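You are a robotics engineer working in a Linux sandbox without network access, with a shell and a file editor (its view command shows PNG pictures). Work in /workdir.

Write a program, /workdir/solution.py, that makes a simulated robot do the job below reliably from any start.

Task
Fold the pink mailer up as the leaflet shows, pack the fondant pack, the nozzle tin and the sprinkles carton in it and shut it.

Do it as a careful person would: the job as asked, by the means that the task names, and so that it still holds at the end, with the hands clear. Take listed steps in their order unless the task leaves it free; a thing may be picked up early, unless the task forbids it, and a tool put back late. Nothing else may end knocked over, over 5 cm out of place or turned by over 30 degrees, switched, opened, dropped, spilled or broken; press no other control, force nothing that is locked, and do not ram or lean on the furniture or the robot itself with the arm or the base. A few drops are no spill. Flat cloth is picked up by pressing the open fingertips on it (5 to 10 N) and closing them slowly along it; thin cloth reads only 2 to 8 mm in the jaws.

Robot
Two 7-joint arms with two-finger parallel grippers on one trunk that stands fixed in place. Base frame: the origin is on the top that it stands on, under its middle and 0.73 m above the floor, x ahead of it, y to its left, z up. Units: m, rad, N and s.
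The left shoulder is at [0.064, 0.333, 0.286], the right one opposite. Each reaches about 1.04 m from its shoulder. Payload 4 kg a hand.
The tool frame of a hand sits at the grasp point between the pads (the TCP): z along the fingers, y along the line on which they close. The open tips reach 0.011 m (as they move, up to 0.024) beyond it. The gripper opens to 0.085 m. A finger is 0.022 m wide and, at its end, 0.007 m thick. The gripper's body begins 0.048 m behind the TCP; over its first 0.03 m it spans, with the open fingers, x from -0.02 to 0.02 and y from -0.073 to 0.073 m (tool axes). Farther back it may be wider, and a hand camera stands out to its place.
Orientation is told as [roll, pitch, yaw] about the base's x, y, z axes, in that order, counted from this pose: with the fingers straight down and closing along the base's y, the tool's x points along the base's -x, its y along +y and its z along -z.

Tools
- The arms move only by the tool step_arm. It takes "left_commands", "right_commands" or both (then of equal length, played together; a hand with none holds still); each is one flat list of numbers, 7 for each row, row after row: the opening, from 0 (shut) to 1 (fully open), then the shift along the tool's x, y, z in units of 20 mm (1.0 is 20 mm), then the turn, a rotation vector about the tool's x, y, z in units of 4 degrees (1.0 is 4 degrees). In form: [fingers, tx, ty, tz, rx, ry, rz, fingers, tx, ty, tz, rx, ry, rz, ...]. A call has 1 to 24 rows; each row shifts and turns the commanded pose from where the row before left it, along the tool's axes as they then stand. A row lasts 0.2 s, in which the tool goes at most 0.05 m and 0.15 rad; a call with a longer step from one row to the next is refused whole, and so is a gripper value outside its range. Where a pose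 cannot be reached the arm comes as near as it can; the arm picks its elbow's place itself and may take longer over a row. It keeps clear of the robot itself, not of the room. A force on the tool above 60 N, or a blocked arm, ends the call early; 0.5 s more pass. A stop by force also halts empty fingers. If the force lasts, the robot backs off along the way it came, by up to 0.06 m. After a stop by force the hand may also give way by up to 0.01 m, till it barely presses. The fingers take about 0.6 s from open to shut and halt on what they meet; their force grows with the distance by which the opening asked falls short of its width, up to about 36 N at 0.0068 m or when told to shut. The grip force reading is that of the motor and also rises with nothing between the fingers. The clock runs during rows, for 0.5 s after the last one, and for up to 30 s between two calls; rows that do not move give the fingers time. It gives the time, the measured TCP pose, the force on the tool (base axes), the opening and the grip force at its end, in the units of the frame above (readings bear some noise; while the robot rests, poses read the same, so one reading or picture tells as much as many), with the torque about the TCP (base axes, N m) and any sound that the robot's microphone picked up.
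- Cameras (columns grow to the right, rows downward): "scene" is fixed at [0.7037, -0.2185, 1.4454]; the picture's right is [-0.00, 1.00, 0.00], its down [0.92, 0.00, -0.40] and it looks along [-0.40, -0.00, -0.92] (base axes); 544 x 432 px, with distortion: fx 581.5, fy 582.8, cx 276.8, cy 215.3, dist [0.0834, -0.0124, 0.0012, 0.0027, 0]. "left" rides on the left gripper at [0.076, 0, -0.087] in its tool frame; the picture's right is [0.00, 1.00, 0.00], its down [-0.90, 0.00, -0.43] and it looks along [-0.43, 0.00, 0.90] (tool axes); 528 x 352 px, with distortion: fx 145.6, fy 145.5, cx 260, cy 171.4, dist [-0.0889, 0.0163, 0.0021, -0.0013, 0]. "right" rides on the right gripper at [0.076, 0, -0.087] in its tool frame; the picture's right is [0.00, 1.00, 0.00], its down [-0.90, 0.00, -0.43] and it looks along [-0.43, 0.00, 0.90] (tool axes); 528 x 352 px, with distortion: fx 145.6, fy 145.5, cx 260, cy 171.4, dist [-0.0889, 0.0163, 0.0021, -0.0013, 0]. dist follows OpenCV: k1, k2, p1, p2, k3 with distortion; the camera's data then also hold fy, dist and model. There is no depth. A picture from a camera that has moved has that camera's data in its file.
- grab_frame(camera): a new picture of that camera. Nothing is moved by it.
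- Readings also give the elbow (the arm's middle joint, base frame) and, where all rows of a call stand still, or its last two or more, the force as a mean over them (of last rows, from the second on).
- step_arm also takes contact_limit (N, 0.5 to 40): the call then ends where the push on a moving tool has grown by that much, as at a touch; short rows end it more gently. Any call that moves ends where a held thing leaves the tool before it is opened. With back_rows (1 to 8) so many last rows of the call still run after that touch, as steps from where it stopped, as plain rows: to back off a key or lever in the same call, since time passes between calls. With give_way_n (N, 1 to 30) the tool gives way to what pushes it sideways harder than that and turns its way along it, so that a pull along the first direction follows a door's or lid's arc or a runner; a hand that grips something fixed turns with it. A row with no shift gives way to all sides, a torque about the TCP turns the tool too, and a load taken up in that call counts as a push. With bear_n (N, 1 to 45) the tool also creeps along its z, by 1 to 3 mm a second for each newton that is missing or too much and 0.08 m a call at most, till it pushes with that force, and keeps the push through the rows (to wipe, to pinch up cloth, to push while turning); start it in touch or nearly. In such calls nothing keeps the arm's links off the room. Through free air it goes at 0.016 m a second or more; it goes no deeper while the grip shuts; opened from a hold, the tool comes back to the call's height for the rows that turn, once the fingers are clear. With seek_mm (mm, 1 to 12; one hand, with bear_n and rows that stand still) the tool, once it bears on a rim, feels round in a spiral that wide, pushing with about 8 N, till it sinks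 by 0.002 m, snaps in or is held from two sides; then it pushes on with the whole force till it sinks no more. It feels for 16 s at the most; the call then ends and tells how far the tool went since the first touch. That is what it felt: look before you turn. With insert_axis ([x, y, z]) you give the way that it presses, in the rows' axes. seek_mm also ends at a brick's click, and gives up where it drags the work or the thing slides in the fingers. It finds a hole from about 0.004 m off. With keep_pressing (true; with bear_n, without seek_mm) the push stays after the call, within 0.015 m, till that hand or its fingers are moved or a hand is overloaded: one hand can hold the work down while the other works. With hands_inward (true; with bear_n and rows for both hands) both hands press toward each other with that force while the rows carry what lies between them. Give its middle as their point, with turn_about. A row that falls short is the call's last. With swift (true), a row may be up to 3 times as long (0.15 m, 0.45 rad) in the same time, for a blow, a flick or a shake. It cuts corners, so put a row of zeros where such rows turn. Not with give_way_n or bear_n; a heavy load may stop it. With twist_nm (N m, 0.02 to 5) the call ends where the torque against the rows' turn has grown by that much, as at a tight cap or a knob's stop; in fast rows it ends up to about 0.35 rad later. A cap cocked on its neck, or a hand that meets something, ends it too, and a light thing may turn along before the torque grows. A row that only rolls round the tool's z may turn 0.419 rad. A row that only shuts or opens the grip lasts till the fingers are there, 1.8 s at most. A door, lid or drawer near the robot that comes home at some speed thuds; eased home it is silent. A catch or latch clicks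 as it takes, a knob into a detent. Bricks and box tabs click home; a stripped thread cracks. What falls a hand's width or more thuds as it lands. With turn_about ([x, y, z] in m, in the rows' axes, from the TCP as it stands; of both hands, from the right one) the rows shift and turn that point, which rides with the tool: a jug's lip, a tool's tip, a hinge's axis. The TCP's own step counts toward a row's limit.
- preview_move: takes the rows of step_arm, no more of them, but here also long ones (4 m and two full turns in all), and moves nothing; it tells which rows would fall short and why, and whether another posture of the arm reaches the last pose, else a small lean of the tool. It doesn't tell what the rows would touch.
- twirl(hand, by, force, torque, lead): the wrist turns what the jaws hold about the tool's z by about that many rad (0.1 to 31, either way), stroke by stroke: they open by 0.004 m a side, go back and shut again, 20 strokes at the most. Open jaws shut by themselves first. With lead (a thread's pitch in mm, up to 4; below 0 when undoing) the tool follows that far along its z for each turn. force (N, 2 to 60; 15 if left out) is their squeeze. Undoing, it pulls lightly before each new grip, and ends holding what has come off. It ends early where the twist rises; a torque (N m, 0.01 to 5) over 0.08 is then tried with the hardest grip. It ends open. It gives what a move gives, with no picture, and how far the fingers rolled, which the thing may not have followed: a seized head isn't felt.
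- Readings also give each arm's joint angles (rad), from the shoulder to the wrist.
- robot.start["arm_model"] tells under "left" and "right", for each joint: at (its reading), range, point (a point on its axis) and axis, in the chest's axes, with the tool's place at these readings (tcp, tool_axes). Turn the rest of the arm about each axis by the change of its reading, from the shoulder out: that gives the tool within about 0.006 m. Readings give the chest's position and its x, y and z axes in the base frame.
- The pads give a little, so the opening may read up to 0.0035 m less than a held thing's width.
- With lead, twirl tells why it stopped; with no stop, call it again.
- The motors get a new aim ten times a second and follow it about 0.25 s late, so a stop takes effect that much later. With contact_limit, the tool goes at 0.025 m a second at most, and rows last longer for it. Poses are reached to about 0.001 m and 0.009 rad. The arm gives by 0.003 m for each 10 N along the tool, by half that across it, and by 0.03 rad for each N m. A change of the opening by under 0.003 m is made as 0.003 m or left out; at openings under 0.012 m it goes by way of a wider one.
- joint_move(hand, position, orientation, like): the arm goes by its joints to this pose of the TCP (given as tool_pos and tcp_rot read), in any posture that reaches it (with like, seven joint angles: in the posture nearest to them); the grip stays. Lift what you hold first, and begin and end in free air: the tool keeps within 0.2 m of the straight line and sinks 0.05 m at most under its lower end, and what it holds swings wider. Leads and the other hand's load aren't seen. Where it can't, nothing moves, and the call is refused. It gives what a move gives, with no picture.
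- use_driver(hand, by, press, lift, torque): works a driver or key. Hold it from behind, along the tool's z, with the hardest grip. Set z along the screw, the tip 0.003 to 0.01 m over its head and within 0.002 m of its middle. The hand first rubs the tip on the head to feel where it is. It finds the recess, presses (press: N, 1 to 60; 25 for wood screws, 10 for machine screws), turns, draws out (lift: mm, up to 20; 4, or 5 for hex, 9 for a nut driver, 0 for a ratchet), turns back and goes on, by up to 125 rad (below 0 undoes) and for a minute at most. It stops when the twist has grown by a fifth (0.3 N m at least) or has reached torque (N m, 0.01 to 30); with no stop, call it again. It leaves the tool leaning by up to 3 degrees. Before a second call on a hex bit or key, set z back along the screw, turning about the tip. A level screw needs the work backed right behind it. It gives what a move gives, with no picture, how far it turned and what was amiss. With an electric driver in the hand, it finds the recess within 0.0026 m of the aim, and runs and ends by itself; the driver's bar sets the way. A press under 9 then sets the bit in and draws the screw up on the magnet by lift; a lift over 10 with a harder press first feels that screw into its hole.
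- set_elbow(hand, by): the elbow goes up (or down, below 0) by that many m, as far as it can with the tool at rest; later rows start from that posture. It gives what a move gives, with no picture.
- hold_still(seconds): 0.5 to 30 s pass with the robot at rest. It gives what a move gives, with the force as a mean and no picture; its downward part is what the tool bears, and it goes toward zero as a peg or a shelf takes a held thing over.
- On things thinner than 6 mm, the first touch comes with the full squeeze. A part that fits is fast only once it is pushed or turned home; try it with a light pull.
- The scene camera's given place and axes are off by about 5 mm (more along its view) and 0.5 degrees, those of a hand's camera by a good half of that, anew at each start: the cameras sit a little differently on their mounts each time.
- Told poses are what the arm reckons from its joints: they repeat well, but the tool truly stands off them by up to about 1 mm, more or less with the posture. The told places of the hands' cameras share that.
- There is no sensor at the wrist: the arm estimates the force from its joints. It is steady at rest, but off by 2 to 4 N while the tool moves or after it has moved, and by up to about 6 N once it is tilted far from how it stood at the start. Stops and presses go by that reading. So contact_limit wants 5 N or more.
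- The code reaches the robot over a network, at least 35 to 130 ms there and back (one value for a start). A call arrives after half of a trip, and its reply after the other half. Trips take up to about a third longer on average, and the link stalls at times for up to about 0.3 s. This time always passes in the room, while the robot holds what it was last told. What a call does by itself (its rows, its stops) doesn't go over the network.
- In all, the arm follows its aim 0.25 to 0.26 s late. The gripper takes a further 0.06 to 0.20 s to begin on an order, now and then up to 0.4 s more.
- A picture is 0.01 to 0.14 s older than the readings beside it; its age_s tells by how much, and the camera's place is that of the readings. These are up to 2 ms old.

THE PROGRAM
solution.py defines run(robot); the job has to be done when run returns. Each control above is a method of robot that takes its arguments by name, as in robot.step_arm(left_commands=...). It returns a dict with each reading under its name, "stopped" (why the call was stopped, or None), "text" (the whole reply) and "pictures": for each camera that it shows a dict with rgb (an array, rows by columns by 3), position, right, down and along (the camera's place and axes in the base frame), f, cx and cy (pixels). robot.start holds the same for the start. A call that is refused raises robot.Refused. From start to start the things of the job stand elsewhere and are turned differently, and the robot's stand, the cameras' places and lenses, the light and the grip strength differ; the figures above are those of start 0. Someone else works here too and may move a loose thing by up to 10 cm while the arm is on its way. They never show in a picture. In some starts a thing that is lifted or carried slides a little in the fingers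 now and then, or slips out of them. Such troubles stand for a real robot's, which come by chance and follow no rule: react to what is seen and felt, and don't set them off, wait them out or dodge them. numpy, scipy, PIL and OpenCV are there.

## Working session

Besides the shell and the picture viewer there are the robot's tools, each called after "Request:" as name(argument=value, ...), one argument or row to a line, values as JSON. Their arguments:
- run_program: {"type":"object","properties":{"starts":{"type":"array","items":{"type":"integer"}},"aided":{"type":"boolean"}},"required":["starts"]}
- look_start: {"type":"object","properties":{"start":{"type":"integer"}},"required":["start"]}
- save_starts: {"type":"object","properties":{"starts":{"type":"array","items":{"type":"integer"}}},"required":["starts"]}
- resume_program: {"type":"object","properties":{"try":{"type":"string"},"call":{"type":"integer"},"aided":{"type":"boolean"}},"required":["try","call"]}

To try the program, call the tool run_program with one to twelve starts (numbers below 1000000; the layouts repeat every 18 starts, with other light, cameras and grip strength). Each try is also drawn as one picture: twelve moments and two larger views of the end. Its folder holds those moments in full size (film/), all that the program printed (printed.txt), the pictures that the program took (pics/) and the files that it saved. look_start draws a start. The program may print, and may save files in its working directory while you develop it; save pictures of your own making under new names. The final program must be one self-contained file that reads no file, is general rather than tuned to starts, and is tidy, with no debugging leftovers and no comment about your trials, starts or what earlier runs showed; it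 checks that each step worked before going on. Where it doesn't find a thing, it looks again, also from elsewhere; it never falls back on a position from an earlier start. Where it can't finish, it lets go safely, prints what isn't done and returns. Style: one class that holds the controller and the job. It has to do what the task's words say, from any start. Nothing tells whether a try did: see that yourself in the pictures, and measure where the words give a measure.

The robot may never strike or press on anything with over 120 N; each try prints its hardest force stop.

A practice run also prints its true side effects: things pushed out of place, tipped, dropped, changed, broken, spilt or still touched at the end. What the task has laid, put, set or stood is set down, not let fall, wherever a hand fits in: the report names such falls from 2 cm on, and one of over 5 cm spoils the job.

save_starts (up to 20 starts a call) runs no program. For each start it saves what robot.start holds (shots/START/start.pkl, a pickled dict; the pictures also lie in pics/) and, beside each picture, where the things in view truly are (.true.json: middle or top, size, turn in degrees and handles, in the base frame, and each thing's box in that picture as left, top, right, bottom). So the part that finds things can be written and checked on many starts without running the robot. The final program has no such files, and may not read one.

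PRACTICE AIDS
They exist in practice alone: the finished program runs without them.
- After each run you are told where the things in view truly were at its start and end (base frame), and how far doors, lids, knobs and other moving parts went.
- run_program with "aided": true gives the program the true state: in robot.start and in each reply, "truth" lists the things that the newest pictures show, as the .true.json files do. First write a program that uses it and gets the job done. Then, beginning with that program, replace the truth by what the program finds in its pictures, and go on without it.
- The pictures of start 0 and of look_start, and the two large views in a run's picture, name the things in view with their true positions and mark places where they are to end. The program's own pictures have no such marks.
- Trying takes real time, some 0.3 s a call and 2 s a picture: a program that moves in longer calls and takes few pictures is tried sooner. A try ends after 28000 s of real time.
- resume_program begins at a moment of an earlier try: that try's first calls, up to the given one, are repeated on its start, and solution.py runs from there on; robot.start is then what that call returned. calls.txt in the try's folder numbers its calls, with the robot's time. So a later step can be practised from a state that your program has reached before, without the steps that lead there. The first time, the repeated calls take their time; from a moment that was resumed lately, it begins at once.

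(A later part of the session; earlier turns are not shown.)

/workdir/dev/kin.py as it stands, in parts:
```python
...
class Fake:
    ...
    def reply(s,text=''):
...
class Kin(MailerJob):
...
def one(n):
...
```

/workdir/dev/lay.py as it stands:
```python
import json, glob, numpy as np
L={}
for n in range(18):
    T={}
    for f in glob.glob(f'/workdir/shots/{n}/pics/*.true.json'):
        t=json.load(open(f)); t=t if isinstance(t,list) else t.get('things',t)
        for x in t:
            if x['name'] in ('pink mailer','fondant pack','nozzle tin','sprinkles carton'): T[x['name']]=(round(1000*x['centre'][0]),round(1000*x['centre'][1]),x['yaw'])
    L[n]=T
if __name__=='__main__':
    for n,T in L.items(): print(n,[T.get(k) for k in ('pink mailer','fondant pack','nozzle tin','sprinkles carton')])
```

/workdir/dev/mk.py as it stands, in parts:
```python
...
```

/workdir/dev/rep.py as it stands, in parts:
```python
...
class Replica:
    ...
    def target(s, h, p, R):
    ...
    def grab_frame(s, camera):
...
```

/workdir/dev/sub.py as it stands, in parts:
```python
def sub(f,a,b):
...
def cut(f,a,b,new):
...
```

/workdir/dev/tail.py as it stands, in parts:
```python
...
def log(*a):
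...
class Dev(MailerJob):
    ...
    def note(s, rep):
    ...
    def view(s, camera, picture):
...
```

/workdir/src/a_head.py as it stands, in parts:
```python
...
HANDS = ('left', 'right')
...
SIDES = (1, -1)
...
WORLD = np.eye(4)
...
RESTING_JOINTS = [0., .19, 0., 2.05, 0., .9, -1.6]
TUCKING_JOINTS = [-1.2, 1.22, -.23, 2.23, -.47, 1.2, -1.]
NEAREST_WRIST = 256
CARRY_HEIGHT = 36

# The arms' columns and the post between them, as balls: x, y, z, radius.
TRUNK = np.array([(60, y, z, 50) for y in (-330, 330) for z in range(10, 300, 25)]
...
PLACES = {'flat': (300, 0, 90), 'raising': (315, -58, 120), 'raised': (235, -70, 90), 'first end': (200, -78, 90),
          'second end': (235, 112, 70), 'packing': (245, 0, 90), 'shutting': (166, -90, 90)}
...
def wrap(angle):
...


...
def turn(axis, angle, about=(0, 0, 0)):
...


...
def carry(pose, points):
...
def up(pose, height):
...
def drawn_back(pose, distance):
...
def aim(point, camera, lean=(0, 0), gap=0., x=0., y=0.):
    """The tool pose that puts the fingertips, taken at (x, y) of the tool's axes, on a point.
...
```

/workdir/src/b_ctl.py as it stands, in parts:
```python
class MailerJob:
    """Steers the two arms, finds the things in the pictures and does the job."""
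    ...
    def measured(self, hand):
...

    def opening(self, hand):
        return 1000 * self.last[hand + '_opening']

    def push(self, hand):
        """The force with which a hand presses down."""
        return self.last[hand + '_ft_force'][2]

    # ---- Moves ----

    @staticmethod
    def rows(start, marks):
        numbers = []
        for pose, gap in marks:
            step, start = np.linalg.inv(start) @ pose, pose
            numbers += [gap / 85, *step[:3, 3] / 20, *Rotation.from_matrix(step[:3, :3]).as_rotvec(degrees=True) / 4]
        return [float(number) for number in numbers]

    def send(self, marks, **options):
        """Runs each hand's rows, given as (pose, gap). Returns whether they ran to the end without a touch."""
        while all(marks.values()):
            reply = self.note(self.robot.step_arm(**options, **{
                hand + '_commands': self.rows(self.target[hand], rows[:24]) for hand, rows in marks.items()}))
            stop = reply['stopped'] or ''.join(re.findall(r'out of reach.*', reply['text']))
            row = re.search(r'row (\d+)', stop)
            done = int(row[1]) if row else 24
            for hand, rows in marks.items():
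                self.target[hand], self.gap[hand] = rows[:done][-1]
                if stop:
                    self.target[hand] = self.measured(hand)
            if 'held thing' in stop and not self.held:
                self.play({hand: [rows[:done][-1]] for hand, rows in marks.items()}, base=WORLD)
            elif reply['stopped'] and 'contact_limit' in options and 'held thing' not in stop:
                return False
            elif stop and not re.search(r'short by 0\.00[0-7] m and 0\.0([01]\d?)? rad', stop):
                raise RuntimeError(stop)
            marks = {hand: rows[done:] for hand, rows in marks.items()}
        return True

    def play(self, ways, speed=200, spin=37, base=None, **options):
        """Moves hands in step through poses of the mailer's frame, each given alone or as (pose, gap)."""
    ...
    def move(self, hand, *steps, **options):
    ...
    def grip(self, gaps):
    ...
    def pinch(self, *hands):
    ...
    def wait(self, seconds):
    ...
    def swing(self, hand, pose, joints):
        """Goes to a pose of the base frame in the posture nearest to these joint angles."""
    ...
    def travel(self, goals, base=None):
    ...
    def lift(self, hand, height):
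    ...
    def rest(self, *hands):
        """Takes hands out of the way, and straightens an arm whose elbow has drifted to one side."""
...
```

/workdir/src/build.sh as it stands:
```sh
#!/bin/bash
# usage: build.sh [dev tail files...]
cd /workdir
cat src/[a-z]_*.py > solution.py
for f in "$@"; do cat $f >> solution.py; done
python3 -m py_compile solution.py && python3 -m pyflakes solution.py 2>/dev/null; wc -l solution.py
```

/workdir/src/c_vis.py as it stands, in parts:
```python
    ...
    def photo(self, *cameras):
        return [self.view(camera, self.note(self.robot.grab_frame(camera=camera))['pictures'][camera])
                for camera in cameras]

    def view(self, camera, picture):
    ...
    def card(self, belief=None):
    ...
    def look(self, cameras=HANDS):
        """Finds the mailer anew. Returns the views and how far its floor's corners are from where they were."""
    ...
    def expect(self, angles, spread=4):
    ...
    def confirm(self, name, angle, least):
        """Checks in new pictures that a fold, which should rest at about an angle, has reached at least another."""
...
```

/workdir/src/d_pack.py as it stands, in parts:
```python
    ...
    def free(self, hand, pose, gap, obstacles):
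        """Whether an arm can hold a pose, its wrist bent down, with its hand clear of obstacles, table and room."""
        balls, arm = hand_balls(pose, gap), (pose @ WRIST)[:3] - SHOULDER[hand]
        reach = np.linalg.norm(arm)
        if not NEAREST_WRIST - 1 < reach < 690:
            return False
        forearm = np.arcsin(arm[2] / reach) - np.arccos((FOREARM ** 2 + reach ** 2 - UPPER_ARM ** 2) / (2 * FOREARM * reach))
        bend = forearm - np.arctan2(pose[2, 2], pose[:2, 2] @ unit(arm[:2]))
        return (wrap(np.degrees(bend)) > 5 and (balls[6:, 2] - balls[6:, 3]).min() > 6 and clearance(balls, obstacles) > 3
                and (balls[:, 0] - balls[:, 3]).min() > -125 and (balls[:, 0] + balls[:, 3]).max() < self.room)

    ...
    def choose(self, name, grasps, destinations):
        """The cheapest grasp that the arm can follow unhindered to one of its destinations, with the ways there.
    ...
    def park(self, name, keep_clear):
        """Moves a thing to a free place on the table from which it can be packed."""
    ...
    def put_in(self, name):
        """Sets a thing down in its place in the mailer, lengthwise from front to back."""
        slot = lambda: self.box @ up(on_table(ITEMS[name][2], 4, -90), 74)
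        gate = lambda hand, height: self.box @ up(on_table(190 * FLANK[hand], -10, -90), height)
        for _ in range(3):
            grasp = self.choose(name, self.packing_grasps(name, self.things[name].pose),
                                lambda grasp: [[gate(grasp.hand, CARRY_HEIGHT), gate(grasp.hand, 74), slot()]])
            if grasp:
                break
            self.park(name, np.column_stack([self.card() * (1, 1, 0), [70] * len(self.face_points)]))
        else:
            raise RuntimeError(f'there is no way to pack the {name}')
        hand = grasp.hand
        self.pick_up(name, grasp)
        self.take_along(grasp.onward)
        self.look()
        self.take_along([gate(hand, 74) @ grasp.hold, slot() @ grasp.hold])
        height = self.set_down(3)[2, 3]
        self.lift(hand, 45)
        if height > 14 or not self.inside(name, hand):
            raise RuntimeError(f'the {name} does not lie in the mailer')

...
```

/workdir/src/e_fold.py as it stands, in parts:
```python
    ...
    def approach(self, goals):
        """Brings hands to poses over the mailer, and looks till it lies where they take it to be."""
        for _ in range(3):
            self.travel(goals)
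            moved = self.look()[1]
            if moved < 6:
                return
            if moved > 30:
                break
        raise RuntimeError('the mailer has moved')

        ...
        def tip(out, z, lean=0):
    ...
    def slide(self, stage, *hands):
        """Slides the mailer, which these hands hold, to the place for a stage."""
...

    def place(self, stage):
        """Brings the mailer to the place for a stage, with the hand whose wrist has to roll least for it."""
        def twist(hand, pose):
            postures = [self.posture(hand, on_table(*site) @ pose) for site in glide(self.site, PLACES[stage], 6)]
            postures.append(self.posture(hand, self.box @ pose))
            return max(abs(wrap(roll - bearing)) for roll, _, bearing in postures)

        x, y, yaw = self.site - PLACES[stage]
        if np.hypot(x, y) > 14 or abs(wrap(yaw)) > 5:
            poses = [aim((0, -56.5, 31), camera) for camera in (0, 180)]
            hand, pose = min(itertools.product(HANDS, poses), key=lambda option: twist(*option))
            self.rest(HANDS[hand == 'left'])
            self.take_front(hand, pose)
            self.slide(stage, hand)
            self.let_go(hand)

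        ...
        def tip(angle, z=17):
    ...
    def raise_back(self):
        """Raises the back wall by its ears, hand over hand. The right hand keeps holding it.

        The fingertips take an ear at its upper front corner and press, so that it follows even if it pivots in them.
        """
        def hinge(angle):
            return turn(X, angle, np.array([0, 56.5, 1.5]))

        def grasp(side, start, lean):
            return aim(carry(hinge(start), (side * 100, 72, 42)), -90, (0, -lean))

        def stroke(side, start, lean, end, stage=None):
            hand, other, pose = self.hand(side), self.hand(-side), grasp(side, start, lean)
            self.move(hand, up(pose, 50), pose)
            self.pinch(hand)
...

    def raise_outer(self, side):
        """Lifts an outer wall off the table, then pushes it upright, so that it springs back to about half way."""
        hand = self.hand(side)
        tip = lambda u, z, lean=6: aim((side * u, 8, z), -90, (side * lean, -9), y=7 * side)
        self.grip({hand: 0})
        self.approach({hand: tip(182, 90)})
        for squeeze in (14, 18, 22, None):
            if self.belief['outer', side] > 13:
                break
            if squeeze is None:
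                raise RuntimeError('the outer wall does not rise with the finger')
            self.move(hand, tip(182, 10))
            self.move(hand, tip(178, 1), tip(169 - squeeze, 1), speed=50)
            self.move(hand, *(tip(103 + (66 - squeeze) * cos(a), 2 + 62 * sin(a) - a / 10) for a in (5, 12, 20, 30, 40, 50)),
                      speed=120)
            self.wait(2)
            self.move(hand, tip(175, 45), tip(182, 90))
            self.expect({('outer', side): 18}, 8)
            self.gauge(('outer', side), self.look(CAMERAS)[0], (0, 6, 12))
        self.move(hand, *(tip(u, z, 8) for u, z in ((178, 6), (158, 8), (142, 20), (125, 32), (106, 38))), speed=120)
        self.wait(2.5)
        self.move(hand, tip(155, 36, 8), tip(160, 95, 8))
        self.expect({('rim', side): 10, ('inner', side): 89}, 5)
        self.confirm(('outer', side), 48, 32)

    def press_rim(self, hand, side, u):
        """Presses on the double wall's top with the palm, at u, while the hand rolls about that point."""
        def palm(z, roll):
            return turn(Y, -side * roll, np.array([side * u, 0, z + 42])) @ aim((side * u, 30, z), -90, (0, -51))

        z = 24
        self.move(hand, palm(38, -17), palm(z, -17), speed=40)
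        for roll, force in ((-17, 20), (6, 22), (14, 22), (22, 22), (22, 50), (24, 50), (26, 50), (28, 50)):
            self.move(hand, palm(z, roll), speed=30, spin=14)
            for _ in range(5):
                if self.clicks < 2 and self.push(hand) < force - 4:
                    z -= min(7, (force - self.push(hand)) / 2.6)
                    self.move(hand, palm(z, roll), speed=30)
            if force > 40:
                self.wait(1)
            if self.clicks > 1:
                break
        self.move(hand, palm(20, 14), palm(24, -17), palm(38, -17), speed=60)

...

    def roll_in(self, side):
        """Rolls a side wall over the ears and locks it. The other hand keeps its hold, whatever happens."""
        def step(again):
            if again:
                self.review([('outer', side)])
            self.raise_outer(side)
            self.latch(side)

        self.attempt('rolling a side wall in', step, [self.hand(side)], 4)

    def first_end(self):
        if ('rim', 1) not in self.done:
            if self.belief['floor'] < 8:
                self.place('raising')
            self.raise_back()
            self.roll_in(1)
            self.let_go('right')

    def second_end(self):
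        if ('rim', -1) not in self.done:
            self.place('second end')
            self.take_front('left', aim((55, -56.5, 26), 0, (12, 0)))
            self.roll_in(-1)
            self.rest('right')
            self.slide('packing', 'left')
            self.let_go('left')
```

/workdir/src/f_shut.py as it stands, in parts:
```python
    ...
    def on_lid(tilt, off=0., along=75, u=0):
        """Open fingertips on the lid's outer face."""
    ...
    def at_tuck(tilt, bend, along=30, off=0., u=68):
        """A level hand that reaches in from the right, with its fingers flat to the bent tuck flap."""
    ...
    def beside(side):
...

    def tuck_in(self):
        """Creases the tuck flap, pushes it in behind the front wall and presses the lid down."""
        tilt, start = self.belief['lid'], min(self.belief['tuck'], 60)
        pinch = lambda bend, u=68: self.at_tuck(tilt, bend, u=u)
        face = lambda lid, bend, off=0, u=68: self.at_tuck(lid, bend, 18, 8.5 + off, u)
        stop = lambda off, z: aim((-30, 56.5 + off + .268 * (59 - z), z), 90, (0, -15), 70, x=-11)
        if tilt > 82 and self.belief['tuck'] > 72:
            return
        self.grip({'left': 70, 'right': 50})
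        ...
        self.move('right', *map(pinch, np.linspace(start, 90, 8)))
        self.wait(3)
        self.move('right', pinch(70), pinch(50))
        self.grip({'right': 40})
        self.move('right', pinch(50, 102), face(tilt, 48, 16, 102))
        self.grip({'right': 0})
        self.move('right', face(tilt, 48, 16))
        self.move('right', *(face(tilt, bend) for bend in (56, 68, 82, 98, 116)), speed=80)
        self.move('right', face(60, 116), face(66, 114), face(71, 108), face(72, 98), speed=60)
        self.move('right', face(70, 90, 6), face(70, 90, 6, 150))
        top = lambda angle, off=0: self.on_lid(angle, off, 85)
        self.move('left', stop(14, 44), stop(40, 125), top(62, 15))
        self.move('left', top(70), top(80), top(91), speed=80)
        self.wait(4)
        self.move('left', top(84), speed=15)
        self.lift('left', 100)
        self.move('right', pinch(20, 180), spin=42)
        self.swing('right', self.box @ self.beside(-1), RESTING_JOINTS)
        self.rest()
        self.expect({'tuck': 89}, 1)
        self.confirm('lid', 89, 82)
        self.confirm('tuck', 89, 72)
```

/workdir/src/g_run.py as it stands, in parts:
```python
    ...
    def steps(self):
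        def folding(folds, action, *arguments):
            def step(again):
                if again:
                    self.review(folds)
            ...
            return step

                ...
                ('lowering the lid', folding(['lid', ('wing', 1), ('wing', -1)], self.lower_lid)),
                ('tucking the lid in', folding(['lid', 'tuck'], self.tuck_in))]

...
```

```bash
cd /workdir && cat > /tmp/ed.py <<'E'
import sys; sys.path.insert(0,'dev')
from sub import *
# re-sync
sub('b_ctl.py','''                self.target[hand], self.gap[hand] = rows[:done][-1]
                if stop:
                    self.target[hand] = self.measured(hand)
''','''                self.target[hand], self.gap[hand] = rows[:done][-1]
            if stop:
                self.target.update({hand: self.measured(hand) for hand in (HANDS if reply['stopped'] else marks)})
''')
sub('b_ctl.py','''    # ---- Moves ----
''','''    def mend_targets(self):
        """The robot shifts the aim of a hand that lets go under load; this shows once the hand rests in free air."""
        for hand in HANDS:
            pose = self.measured(hand)
            if pose[2, 3] > 75 and np.abs((pose - self.target[hand]) * (100, 100, 100, 1)).max() > 2:
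                self.target[hand] = pose

    # ---- Moves ----
''')
sub('c_vis.py','''        return [self.view(camera, self.note(self.robot.grab_frame(camera=camera))['pictures'][camera])
                for camera in cameras]
''','''        views = [self.view(camera, self.note(self.robot.grab_frame(camera=camera))['pictures'][camera])
                 for camera in cameras]
        self.mend_targets()
        return views
''')
# raise_back
cut('e_fold.py','''        def hinge(angle):
            return turn(X, angle, np.array([0, 56.5, 1.5]))''','''    def raise_outer''','''        def grasp(side, angle, lean, spot=(72, 42)):
            return aim(carry(turn(X, angle, np.array([0, 56.5, 1.5])), (side * 100, *spot)), -90, (0, -lean))

        def take(side, pose):
            self.move(self.hand(side), up(pose, 50), pose)
            self.pinch(self.hand(side))

        def stroke(side, start, lean, end, *spot):
            other = self.hand(-side)
            if not self.gap[other]:
                self.grip({other: 34})
                self.move(other, drawn_back(self.target[other], 60), base=WORLD)
            path = np.linspace((start, lean), (end, lean + min(end - start, 26)), 5)[1:]
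            self.move(self.hand(side), *(up(grasp(side, *angles, *spot), -2) for angles in path), spin=25)

        angles = np.maximum((0, 24, 40, 66), min(self.belief['back'] - self.belief['floor'], 66))
        self.grip(dict.fromkeys(HANDS, 34))
        self.approach({'left': up(grasp(1, angles[0], 3), 60), 'right': up(grasp(-1, angles[1], -3), 60)})
        for side, start, lean, end in zip((1, -1, 1), angles, (3, -3, 0), angles[1:]):
            take(side, grasp(side, start, lean))
            stroke(side, start, lean, end)
        self.expect({'floor': 0}, .1)
        self.confirm('back', 62, 46)
        take(-1, grasp(-1, self.belief['back'], 9, LAST_PINCH))
        self.slide('raised', *HANDS)
        stroke(-1, self.belief['back'], 9, 88, LAST_PINCH)
        self.slide('first end', 'right')
        self.expect({'back': 85}, 3)
        self.expect({('back ear', side): 89 for side in SIDES}, 2)

''')
sub('e_fold.py','''so that it follows even if it pivots in them.
        """
''','''so that it follows even if it pivots in them.
        The last pinch is nearer to the wall, or the fingers would come down on the front ear.
        """
''')
sub('a_head.py','CARRY_HEIGHT = 36\n','CARRY_HEIGHT = 36\nLAST_PINCH = (76.5, 31.5)\n')
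# astray / re-slide
sub('e_fold.py','''    def place(self, stage):''','''    def astray(self, stage, distance=14, angle=5):
        x, y, yaw = self.site - PLACES[stage]
        return np.hypot(x, y) > distance or abs(wrap(yaw)) > angle

    def place(self, stage):''')
sub('e_fold.py','''        x, y, yaw = self.site - PLACES[stage]
        if np.hypot(x, y) > 14 or abs(wrap(yaw)) > 5:
''','''        if self.astray(stage):
''')
sub('e_fold.py','''    def raise_outer(self, side):''','''    def raise_outer(self, side, stage):''')
sub('e_fold.py','''        self.approach({hand: tip(182, 90)})
''','''        self.approach({hand: tip(182, 90)})
        if self.astray(stage, 9, 3):
            self.slide(stage, self.hand(-side))
            self.approach({hand: tip(182, 90)})
''')
sub('e_fold.py','def roll_in(self, side):','def roll_in(self, side, stage):')
sub('e_fold.py','self.raise_outer(side)\n','self.raise_outer(side, stage)\n')
sub('e_fold.py','self.roll_in(1)',"self.roll_in(1, 'first end')")
sub('e_fold.py','self.roll_in(-1)',"self.roll_in(-1, 'second end')")
sub('e_fold.py','''        self.move(hand, palm(20, 14), palm(24, -17)''','''        self.move(hand, palm(z + 2, 8), speed=30, spin=14)
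        self.move(hand, palm(20, 8), palm(24, -17)''')
# room + park
sub('d_pack.py','''        return (wrap(np.degrees(bend)) > 5 and''','''        room = self.room + np.clip(350 - balls[:, 2] - balls[:, 3], 0, 60) * (balls[:, 1] < 150)
        return (wrap(np.degrees(bend)) > 5 and''')
sub('d_pack.py','(balls[:, 0] + balls[:, 3]).max() < self.room)','all(balls[:, 0] + balls[:, 3] < room))')
sub('d_pack.py','''        for _ in range(3):
            grasp = self.choose(name, self.packing''','''        keep_clear = np.column_stack([self.card() * (1, 1, 0), [70] * len(self.face_points)])
        for _ in range(4):
            grasp = self.choose(name, self.packing''')
sub('d_pack.py','''            self.park(name, np.column_stack([self.card() * (1, 1, 0), [70] * len(self.face_points)]))
''','''            keep_clear = np.vstack([keep_clear, (*self.things[name].pose[:3, 3], 0)])
            self.park(name, keep_clear)
''')
# tuck
cut('f_shut.py','''    def tuck_in(self):''','''        self.move('right', face(60, 116)''','''    def nudge(self, stage):
        """Slides the mailer, whose front wall is under the lid, between the open fingertips of both hands."""
        def ends(off, z=28):
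            return {self.hand(side): aim((side * (104.5 + off), 0, z), 90 - 90 * side, (side * 22, -35), 50, x=-11)
                    for side in SIDES}

        self.grip(dict.fromkeys(HANDS, 50))
        self.approach(ends(45, 110))
        for off, speed in ((14, 150), (-3, 30)):
            self.play({hand: [pose] for hand, pose in ends(off).items()}, speed)
        self.slide(stage, *HANDS)
        for off, z in ((14, 28), (45, 130)):
            self.play({hand: [pose] for hand, pose in ends(off, z).items()}, 120)
        self.look()

    def tuck_in(self):
        """Creases the tuck flap with the lid half up, and pushes it in behind the front wall."""
        def stop(off, z):
            return aim((-30, 56.5 + off + .268 * (59 - z), z), 90, (0, -15), 70, x=-11)

        def face(tilt, bend, off=0, u=68):
            return self.at_tuck(tilt, bend, 18, 8.5 + off, u)

        start = self.belief['lid'], min(self.belief['tuck'], 60)
        tilt = min(start[0], 52)
        self.grip({'left': 70, 'right': 50})
        self.travel({'right': self.beside(-1), 'left': stop(25, 165)})
        self.swing('right', self.box @ self.at_tuck(tilt, 0, u=160), TUCKING_JOINTS)
        self.move('left', stop(25, 135), stop(14, 44))
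        self.move('left', stop(0, 44), speed=60)
        self.move('right', self.at_tuck(*start, u=125), self.at_tuck(*start))
        self.pinch('right')
        self.move('right', *(self.at_tuck(*angles) for angles in np.linspace(start, (tilt, 90), 8)))
        self.wait(3)
        self.move('right', self.at_tuck(tilt, 70), self.at_tuck(tilt, 50))
        self.grip({'right': 40})
        self.move('right', self.at_tuck(tilt, 50, u=102), face(tilt, 48, 16, 102))
        self.grip({'right': 0})
        self.move('right', face(tilt, 48, 16))
        self.move('right', *(face(tilt, bend) for bend in (56, 68, 82, 98, 116)), speed=80)
''')
cut('f_shut.py','''        top = lambda angle''','''        self.expect({'tuck': 89}, 1)''','''        self.move('left', stop(14, 44), stop(40, 125))
        self.press_lid()
        self.move('right', self.at_tuck(tilt, 20, u=180), spin=42)
        self.swing('right', self.box @ self.beside(-1), RESTING_JOINTS)

    def press_lid(self):
        self.move('left', self.on_lid(62, 15, 85))
        self.move('left', *(self.on_lid(tilt, 0, 85) for tilt in (70, 80, 91)), speed=80)
        self.wait(4)
        self.move('left', self.on_lid(84, 0, 85), speed=15)
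        self.lift('left', 100)

    def shut(self):
        tucked = self.belief['lid'] + self.belief['tuck'] > 160
        if self.astray('shutting') and not (tucked and self.belief['lid'] > 82):
            self.nudge('shutting')
        if not tucked:
            self.tuck_in()
        elif self.belief['lid'] <= 82:
            self.grip({'left': 70})
            self.travel({'left': up(self.on_lid(62, 15, 85), 40)})
            self.press_lid()
        self.rest()
''')
sub('g_run.py','self.tuck_in))]','self.shut))]')
E
cat dev/sub.py; python3 /tmp/ed.py && cat >> dev/tail.py <<'E'
def _mend(s):
    old = dict(s.target); MailerJob.mend_targets(s)
    for h in HANDS:
        if s.target[h] is not old[h] and not s.quiet: log(' MEND', h, (s.target[h] - old[h])[:3, 3], round(np.abs(s.target[h] - old[h])[:3, :3].max(), 3))
Dev.mend_targets = _mend
E
sed -n '/def tuck_in/,$p' src/f_shut.py; cd dev && python3 kin.py 5 7 9 6 2>&1 | tail -60
```

```text
def sub(f,a,b):
    f='/workdir/'+(f if '/' in f or f[1]!='_' else 'src/'+f); s=open(f).read(); assert s.count(a)==1,(f,s.count(a),a); open(f,'w').write(s.replace(a,b))
def cut(f,a,b,new):
    f='/workdir/'+(f if '/' in f or f[1]!='_' else 'src/'+f); s=open(f).read(); i=s.index(a); j=s.index(b,i+1) if b else len(s); open(f,'w').write(s[:i]+new+s[j:])
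    def tuck_in(self):
        """Creases the tuck flap with the lid half up, and pushes it in behind the front wall."""
        def stop(off, z):
            return aim((-30, 56.5 + off + .268 * (59 - z), z), 90, (0, -15), 70, x=-11)

        def face(tilt, bend, off=0, u=68):
            return self.at_tuck(tilt, bend, 18, 8.5 + off, u)

        start = self.belief['lid'], min(self.belief['tuck'], 60)
        tilt = min(start[0], 52)
        self.grip({'left': 70, 'right': 50})
        self.travel({'right': self.beside(-1), 'left': stop(25, 165)})
        self.swing('right', self.box @ self.at_tuck(tilt, 0, u=160), TUCKING_JOINTS)
        self.move('left', stop(25, 135), stop(14, 44))
        self.move('left', stop(0, 44), speed=60)
        self.move('right', self.at_tuck(*start, u=125), self.at_tuck(*start))
        self.pinch('right')
        self.move('right', *(self.at_tuck(*angles) for angles in np.linspace(start, (tilt, 90), 8)))
        self.wait(3)
        self.move('right', self.at_tuck(tilt, 70), self.at_tuck(tilt, 50))
        self.grip({'right': 40})
        self.move('right', self.at_tuck(tilt, 50, u=102), face(tilt, 48, 16, 102))
        self.grip({'right': 0})
        self.move('right', face(tilt, 48, 16))
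        self.move('right', *(face(tilt, bend) for bend in (56, 68, 82, 98, 116)), speed=80)
        self.move('right', face(60, 116), face(66, 114), face(71, 108), face(72, 98), speed=60)
        self.move('right', face(70, 90, 6), face(70, 90, 6, 150))
        self.move('left', stop(14, 44), stop(40, 125))
        self.press_lid()
        self.move('right', self.at_tuck(tilt, 20, u=180), spin=42)
        self.swing('right', self.box @ self.beside(-1), RESTING_JOINTS)

    def press_lid(self):
        self.move('left', self.on_lid(62, 15, 85))
        self.move('left', *(self.on_lid(tilt, 0, 85) for tilt in (70, 80, 91)), speed=80)
        self.wait(4)
        self.move('left', self.on_lid(84, 0, 85), speed=15)
        self.lift('left', 100)

    def shut(self):
        tucked = self.belief['lid'] + self.belief['tuck'] > 160
        if self.astray('shutting') and not (tucked and self.belief['lid'] > 82):
            self.nudge('shutting')
        if not tucked:
            self.tuck_in()
        elif self.belief['lid'] <= 82:
            self.grip({'left': 70})
            self.travel({'left': up(self.on_lid(62, 15, 85), 40)})
            self.press_lid()
        self.rest()
        self.expect({'tuck': 89}, 1)
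        self.confirm('lid', 89, 82)
        self.confirm('tuck', 89, 72)

   pick noz at [290. 355.] left angle 0 lean 8 cost 0 for put_in
   pick spr at [ 290. -330.] right angle 0 lean 8 cost 0 for put_in
The mailer is folded, packed and shut.
5 sim 611s calls 287 pics 111 cpu 20
      begin<fold_front q7 right 175
      fold_front q7 right 173
      finish<fold_front q7 right 172
      finish<fold_front hands right -2
      fold_back_ear<crease_side hands left 1
      fold_back_ear<crease_side hands right 1
      stroke<raise_back sill right 12
      let_go<first_end sill right 18
      leave<lower_lid sill left 15
      leave<lower_lid sill right 15
   pick noz at [232. 281.] left angle 0 lean 32 cost 12 for park
   pick spr at [  3. 222.] left angle 0 lean 48 cost 20 for park
   pick fon at [ 239. -417.] right angle 0 lean 16 cost 4 for put_in
   pick noz at [290. 330.] left angle 0 lean 8 cost 0 for put_in
   pick spr at [255. 405.] left angle 0 lean 8 cost 0 for put_in
The mailer is folded, packed and shut.
7 sim 590s calls 278 pics 103 cpu 18
      begin<fold_front hands left -3
      begin<fold_front hands right -3
      finish<fold_front hands left -2
      fold_back_ear<crease_side hands left 1
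      fold_back_ear<crease_side hands right 1
   pick spr at [ 372. -106.] right angle 180 lean 0 cost 4 for park
   pick noz at [  9. -92.] left angle 90 lean 8 cost 55 for park
   pick fon at [ 42. 567.] left angle 0 lean 8 cost 0 for put_in
   pick noz at [290. 380.] left angle 0 lean 8 cost 0 for put_in
   pick spr at [ 335. -330.] right angle 180 lean 8 cost 0 for put_in
The mailer is folded, packed and shut.
9 sim 619s calls 292 pics 115 cpu 18
      begin<fold_front q7 left 173
      fold_front q7 left 174
      finish<fold_front q7 left 171
      finish<fold_front hands left -2
      fold_back_ear<crease_side hands left 1
      fold_back_ear<crease_side hands right 1
      stroke<raise_back sill right 12
      let_go<first_end sill right 18
      leave<lower_lid sill left 15
      leave<lower_lid sill right 15
   pick fon at [296. 324.] left angle 0 lean 16 cost 4 for park
   pick spr at [ 142. -210.] right angle 0 lean 24 cost 8 for park
   pick noz at [  14. -106.] left angle 0 lean 8 cost 26 for park
   pick fon at [290. 330.] left angle 0 lean 8 cost 0 for put_in
   pick noz at [255. 405.] left angle 0 lean 8 cost 0 for put_in
   pick spr at [ 290. -355.] right angle 0 lean 8 cost 0 for put_in
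The mailer is folded, packed and shut.
6 sim 634s calls 300 pics 113 cpu 20
      park<make_way sill right 10
      finish<fold_front hands right -2
      begin<fold_front q7 right 170
      fold_back_ear<crease_side hands left 1
      fold_back_ear<crease_side hands right 1
      stroke<raise_back sill right 12
      let_go<first_end sill right 18
      leave<lower_lid sill left 15
      leave<lower_lid sill right 15
```

```bash
cd /workdir && sed -i 's/lean + min(end - start, 26)/lean + min(end - start, 24)/' src/e_fold.py && cat > /tmp/k2.py <<'E'
import sys; sys.path.insert(0,'/workdir/dev')
import kin
from kin import *
def shut(s):
    PLACES['odd']=(188,-105,77); s.nudge('odd'); del PLACES['odd']; MailerJob.shut(s)
Kin.shut=shut
one(5)
E
cd dev && python3 /tmp/k2.py | tail -16; cat > /workdir/dev/x_nudge.py <<'E'
def _shut(s):
    if int(np.asarray(s.robot.start['pictures']['scene']['rgb']).sum()) % 3 == 0 and not hasattr(s, 'nudged'):
        s.nudged = True; log('INJECT nudge'); PLACES['odd'] = (188, -105, 77); s.nudge('odd'); del PLACES['odd']
    MailerJob.shut(s)
Dev.shut = _shut
E
```

```text
   pick fon at [  0. 550.] left angle 180 lean 8 cost 0 for put_in
   pick noz at [290. 355.] left angle 0 lean 8 cost 0 for put_in
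   pick spr at [ 290. -330.] right angle 0 lean 8 cost 0 for put_in
The mailer is folded, packed and shut.
5 sim 645s calls 302 pics 119 cpu 19
      begin<fold_front q7 right 175
      fold_front q7 right 173
      finish<fold_front q7 right 172
      finish<fold_front hands right -2
      fold_back_ear<crease_side hands left 1
      fold_back_ear<crease_side hands right 1
      stroke<raise_back sill right 12
      leave<lower_lid sill left 15
      leave<lower_lid sill right 15
      nudge sill left -5
      nudge<shut sill left -5
```

```bash
cd /workdir && sed -i 's/(side \* 22, -35), 50, x=-11)/(side * 22, side * 4 - 29), 50, x=-11)/' src/f_shut.py && (cd dev && python3 /tmp/k2.py | tail -5) && python3 dev/mk.py dev/x_nudge.py
```

```text
      leave<lower_lid sill left 15
      leave<lower_lid sill right 15
      slide<nudge near right 244
      nudge near right 243
      nudge<shut near right 243
1668 solution.py
```

Request:
run_program(
  starts=[63,64,44,77,78,72,73,74,75,76,83,84],
  aided=true,
)

```text
start 63: the program ran to its end; ended at 806 s after 523 calls; force stops 1, the hardest at 60 N; side effects: none; picture: runs/073_start63/film.png
truly, at the start (base frame, m): pink mailer middle [0.166, 0.118, 0.002], turned -104.0 degrees; fondant pack middle [0.042, 0.567, 0.012], turned 30.0 degrees; pink mailer inside top [0.17, 0.117, 0.003], turned -104.0 degrees; nozzle tin middle [0.009, -0.092, 0.011], turned -161.0 degrees; sprinkles carton middle [0.372, -0.106, 0.013], turned 168.0 degrees; leaflet middle [0.535, 0.447, 0.133], turned -91.0 degrees; pink mailer tuck flap middle [0.408, 0.057, 0.002], turned to -0.0 degrees (shut 90.0, open 0.0); pink mailer lid middle [0.331, 0.077, 0.002], turned to -0.0 degrees (shut 90.0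, open 0.0); pink mailer right lid wing middle [0.304, -0.033, 0.002], turned to 0.0 degrees (shut 90.0, open 0.0); pink mailer left lid wing middle [0.359, 0.186, 0.002], turned to 0.0 degrees (shut 90.0, open 0.0); pink mailer back wall middle [0.249, 0.097, 0.002], turned to -0.0 degrees (shut 90.0, open 0.0); pink mailer right back ear middle [0.217, -0.023, 0.002], turned to 0.0 degrees (shut 90.0, open 0.0); pink mailer left back ear middle [0.279, 0.219, 0.002], turned to 0.0 degrees (shut 90.0, open 0.0); pink mailer left inner wall middle [0.214, 0.309, 0.002], turned to 0.0 degrees (shut 90.0, open 0.0); pink mailer right outer wall middle [0.134, -0.01, 0.002], turned to -0.0 degrees (shut 90.0, open 0.0); pink mailer left outer wall middle [0.199, 0.247, 0.002], turned to -0.0 degrees (shut 90.0, open 0.0)
truly, at the end (base frame, m): leaflet middle [0.535, 0.447, 0.133], turned -91.0 degrees; pink mailer left wall top middle [0.166, -0.191, 0.059], turned to 93.2 degrees (shut 90.0, open 0.0); pink mailer left outer wall middle [0.166, -0.195, 0.031], turned to 89.5 degrees (shut 90.0, open 0.0); pink mailer left lid wing middle [0.166, -0.184, 0.037], turned to 88.5 degrees (shut 90.0, open 0.0); pink mailer left inner wall middle [0.166, -0.188, 0.031], turned to 86.5 degrees (shut 90.0, open 0.0); pink mailer front wall middle [0.224, -0.092, 0.03], turned to 89.2 degrees (shut 90.0, open 0.0); pink mailer tuck flap middle [0.221, -0.092, 0.032], turned to 89.8 degrees (shut 90.0, open 0.0); pink mailer lid middle [0.167, -0.091, 0.059], turned to 89.8 degrees (shut 90.0, open 0.0); pink mailer back wall middle [0.112, -0.09, 0.031], turned to 91.2 degrees (shut 90.0, open 0.0); pink mailer right wall top middle [0.169, 0.009, 0.06], turned to 88.7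 degrees (shut 90.0, open 0.0); pink mailer right outer wall middle [0.169, 0.012, 0.031], turned to 89.5 degrees (shut 90.0, open 0.0); pink mailer right lid wing middle [0.169, 0.001, 0.037], turned to 88.5 degrees (shut 90.0, open 0.0)
truly, parts that move: pink mailer tuck flap turns from 90 (shut) to 0 (open) degrees: -0 at the start, -0.3 to 112.8 on the way, 89.8 at the end; pink mailer lid turns from 90 (shut) to 0 (open) degrees: -0 at the start, -0.2 to 89.8 on the way, 89.8 at the end; pink mailer right lid wing turns from 90 (shut) to 0 (open) degrees: 0 at the start, -0.4 to 94.3 on the way, 88.5 at the end; pink mailer left lid wing turns from 90 (shut) to 0 (open) degrees: 0 at the start, 0 to 94 on the way, 88.5 at the end; pink mailer back wall turns from 90 (shut) to 0 (open) degrees: -0 at the start, -0.1 to 91.3 on the way, 91.2 at the end; pink mailer right back ear turns from 90 (shut) to 0 (open) degrees: 0 at the start, 0 to 150.5 on the way, 89.5 at the end; pink mailer left back ear turns from 90 (shut) to 0 (open) degrees: 0 at the start, 0 to 149.8 on the way, 89.5 at the end; pink mailer left inner wall turns from 90 (shut) to 0 (open) degrees: 0 at the start, 0 to 154.4 on the way, 86.5 at the end
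Trouble while folding the front wall: stopped in row 2 (right hand): the force on the tool passed its limit at 60 N (the readings are from after the stop); the commanded pose is now the measured one.
The mailer is folded, packed and shut.
end 523 803.1

start 64: the program ran to its end; ended at 876 s after 540 calls; force stops 0; side effects: none; picture: runs/073_start64/film.png
truly, at the start (base frame, m): pink mailer middle [0.195, 0.157, 0.002], turned -79.0 degrees; fondant pack middle [0.107, 0.545, 0.012], turned -101.0 degrees; pink mailer inside top [0.199, 0.158, 0.003], turned -79.0 degrees; nozzle tin middle [0.13, -0.185, 0.011], turned -176.0 degrees; sprinkles carton middle [0.07, -0.095, 0.013], turned 60.0 degrees; leaflet middle [0.482, 0.603, 0.133], turned -96.0 degrees; pink mailer right lid wing middle [0.383, 0.079, 0.002], turned to 0.0 degrees (shut 90.0, open 0.0); pink mailer right back ear middle [0.301, 0.051, 0.002], turned to 0.0 degrees (shut 90.0, open 0.0); pink mailer lid middle [0.361, 0.19, 0.002], turned to -0.0 degrees (shut 90.0, open 0.0); pink mailer back wall middle [0.279, 0.174, 0.002], turned to -0.0 degrees (shut 90.0, open 0.0); pink mailer tuck flap middle [0.44, 0.205, 0.002], turned to -0.0 degrees (shut 90.0, open 0.0); pink mailer right outer wall middle [0.22, 0.027, 0.002], turned to -0.0 degrees (shut 90.0, open 0.0); pink mailer right wall top middle [0.226, -0.005, 0.002], turned to 0.0 degrees (shut 90.0, open 0.0); pink mailer right inner wall middle [0.232, -0.036, 0.002], turned to 0.0 degrees (shut 90.0, open 0.0); pink mailer left lid wing middle [0.34, 0.301, 0.002], turned to 0.0 degrees (shut 90.0, open 0.0); pink mailer right front ear middle [0.136, 0.019, 0.002], turned to -0.0 degrees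 (shut 90.0, open 0.0)
truly, at the end (base frame, m): pink mailer left wall top middle [0.167, -0.19, 0.059], turned to 92.3 degrees (shut 90.0, open 0.0); pink mailer left outer wall middle [0.167, -0.193, 0.031], turned to 89.5 degrees (shut 90.0, open 0.0); pink mailer left lid wing middle [0.168, -0.182, 0.038], turned to 88.5 degrees (shut 90.0, open 0.0); pink mailer left inner wall middle [0.167, -0.186, 0.031], turned to 87.3 degrees (shut 90.0, open 0.0); pink mailer front wall middle [0.225, -0.09, 0.03], turned to 89.1 degrees (shut 90.0, open 0.0); leaflet middle [0.482, 0.603, 0.133], turned -96.0 degrees; pink mailer lid middle [0.168, -0.09, 0.059], turned to 89.3 degrees (shut 90.0, open 0.0); pink mailer back wall middle [0.112, -0.089, 0.031], turned to 91.2 degrees (shut 90.0, open 0.0); pink mailer right wall top middle [0.169, 0.01, 0.06], turned to 90.8 degrees (shut 90.0, open 0.0); pink mailer right outer wall middle [0.169, 0.014, 0.031], turned to 89.5 degrees (shut 90.0, open 0.0); pink mailer right lid wing middle [0.17, 0.003, 0.038], turned to 88.5 degrees (shut 90.0, open 0.0)
truly, parts that move: pink mailer right lid wing turns from 90 (shut) to 0 (open) degrees: 0 at the start, 0 to 94.8 on the way, 88.5 at the end; pink mailer right back ear turns from 90 (shut) to 0 (open) degrees: 0 at the start, 0 to 149.3 on the way, 89.5 at the end; pink mailer lid turns from 90 (shut) to 0 (open) degrees: -0 at the start, -0.2 to 89.3 on the way, 89.3 at the end; pink mailer back wall turns from 90 (shut) to 0 (open) degrees: -0 at the start, -0 to 91.3 on the way, 91.2 at the end; pink mailer tuck flap turns from 90 (shut) to 0 (open) degrees: -0 at the start, -0 to 115 on the way, 90.3 at the end; pink mailer right outer wall turns from 90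 (shut) to 0 (open) degrees: -0 at the start, -0.1 to 90.5 on the way, 89.5 at the end; pink mailer right wall top turns from 90 (shut) to 0 (open) degrees: 0 at the start, 0 to 93.5 on the way, 90.8 at the end; pink mailer right inner wall turns from 90 (shut) to 0 (open) degrees: 0 at the start, 0 to 154.4 on the way, 88.4 at the end
Trouble while packing the nozzle tin: stopped in row 1 (right hand): the held thing left the tool; the commanded pose is now the measured one.
Trouble while packing the nozzle tin: the nozzle tin is not where it was.
The mailer is folded, packed and shut.
end 540 873.6

start 44: the program ran to its end; ended at 781 s after 503 calls; force stops 0; side effects: none; picture: runs/073_start44/film.png
truly, at the start (base frame, m): pink mailer middle [0.166, -0.06, 0.002], turned 81.0 degrees; fondant pack middle [0.187, -0.383, 0.012], turned 0.0 degrees; pink mailer inside top [0.162, -0.059, 0.003], turned 81.0 degrees; nozzle tin middle [0.157, 0.322, 0.011], turned 93.0 degrees; sprinkles carton middle [0.091, 0.226, 0.013], turned 119.0 degrees; pink mailer left front ear middle [0.228, -0.197, 0.002], turned to -0.0 degrees (shut 90.0, open 0.0); pink mailer front wall middle [0.25, -0.074, 0.002], turned to 0.0 degrees (shut 90.0, open 0.0); pink mailer right front ear middle [0.269, 0.049, 0.002], turned to -0.0 degrees (shut 90.0, open 0.0); pink mailer right inner wall middle [0.198, 0.134, 0.002], turned to 0.0 degrees (shut 90.0, open 0.0)
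truly, at the end (base frame, m): pink mailer left wall top middle [0.169, -0.191, 0.059], turned to 91.4 degrees (shut 90.0, open 0.0); pink mailer left outer wall middle [0.168, -0.194, 0.031], turned to 89.5 degrees (shut 90.0, open 0.0); pink mailer left lid wing middle [0.168, -0.183, 0.037], turned to 88.5 degrees (shut 90.0, open 0.0); pink mailer left inner wall middle [0.169, -0.187, 0.031], turned to 88.2 degrees (shut 90.0, open 0.0); pink mailer front wall middle [0.226, -0.091, 0.03], turned to 89.4 degrees (shut 90.0, open 0.0); pink mailer tuck flap middle [0.223, -0.091, 0.031], turned to 89.1 degrees (shut 90.0, open 0.0); pink mailer lid middle [0.169, -0.091, 0.058], turned to 90.4 degrees (shut 90.0, open 0.0); pink mailer back wall middle [0.113, -0.09, 0.031], turned to 91.0 degrees (shut 90.0, open 0.0); pink mailer right wall top middle [0.17, 0.009, 0.059], turned to 91.9 degrees (shut 90.0, open 0.0); pink mailer right outer wall middle [0.17, 0.013, 0.031], turned to 89.5 degrees (shut 90.0, open 0.0); pink mailer right lid wing middle [0.17, 0.002, 0.037], turned to 88.3 degrees (shut 90.0, open 0.0)
truly, parts that move: pink mailer left front ear turns from 90 (shut) to 0 (open) degrees: -0 at the start, -12.8 to 151.5 on the way, 89.5 at the end; pink mailer front wall turns from 90 (shut) to 0 (open) degrees: 0 at the start, 0 to 141 on the way, 89.4 at the end; pink mailer right front ear turns from 90 (shut) to 0 (open) degrees: -0 at the start, -0.7 to 150.8 on the way, 89.5 at the end; pink mailer right inner wall turns from 90 (shut) to 0 (open) degrees: 0 at the start, 0 to 154.3 on the way, 87.2 at the end; pink mailer right wall top turns from 90 (shut) to 0 (open) degrees: 0 at the start, 0 to 93.6 on the way, 91.9 at the end;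 pink mailer left outer wall turns from 90 (shut) to 0 (open) degrees: -0 at the start, -0.1 to 90.6 on the way, 89.5 at the end; pink mailer left wall top turns from 90 (shut) to 0 (open) degrees: 0 at the start, -0.1 to 95.2 on the way, 91.4 at the end; pink mailer left inner wall turns from 90 (shut) to 0 (open) degrees: 0 at the start, -0.1 to 154.4 on the way, 88.2 at the end
The mailer is folded, packed and shut.
end 503 778.1

start 77: the program ran to its end; ended at 1019 s after 639 calls; force stops 0; side effects: none; picture: runs/073_start77/film.png
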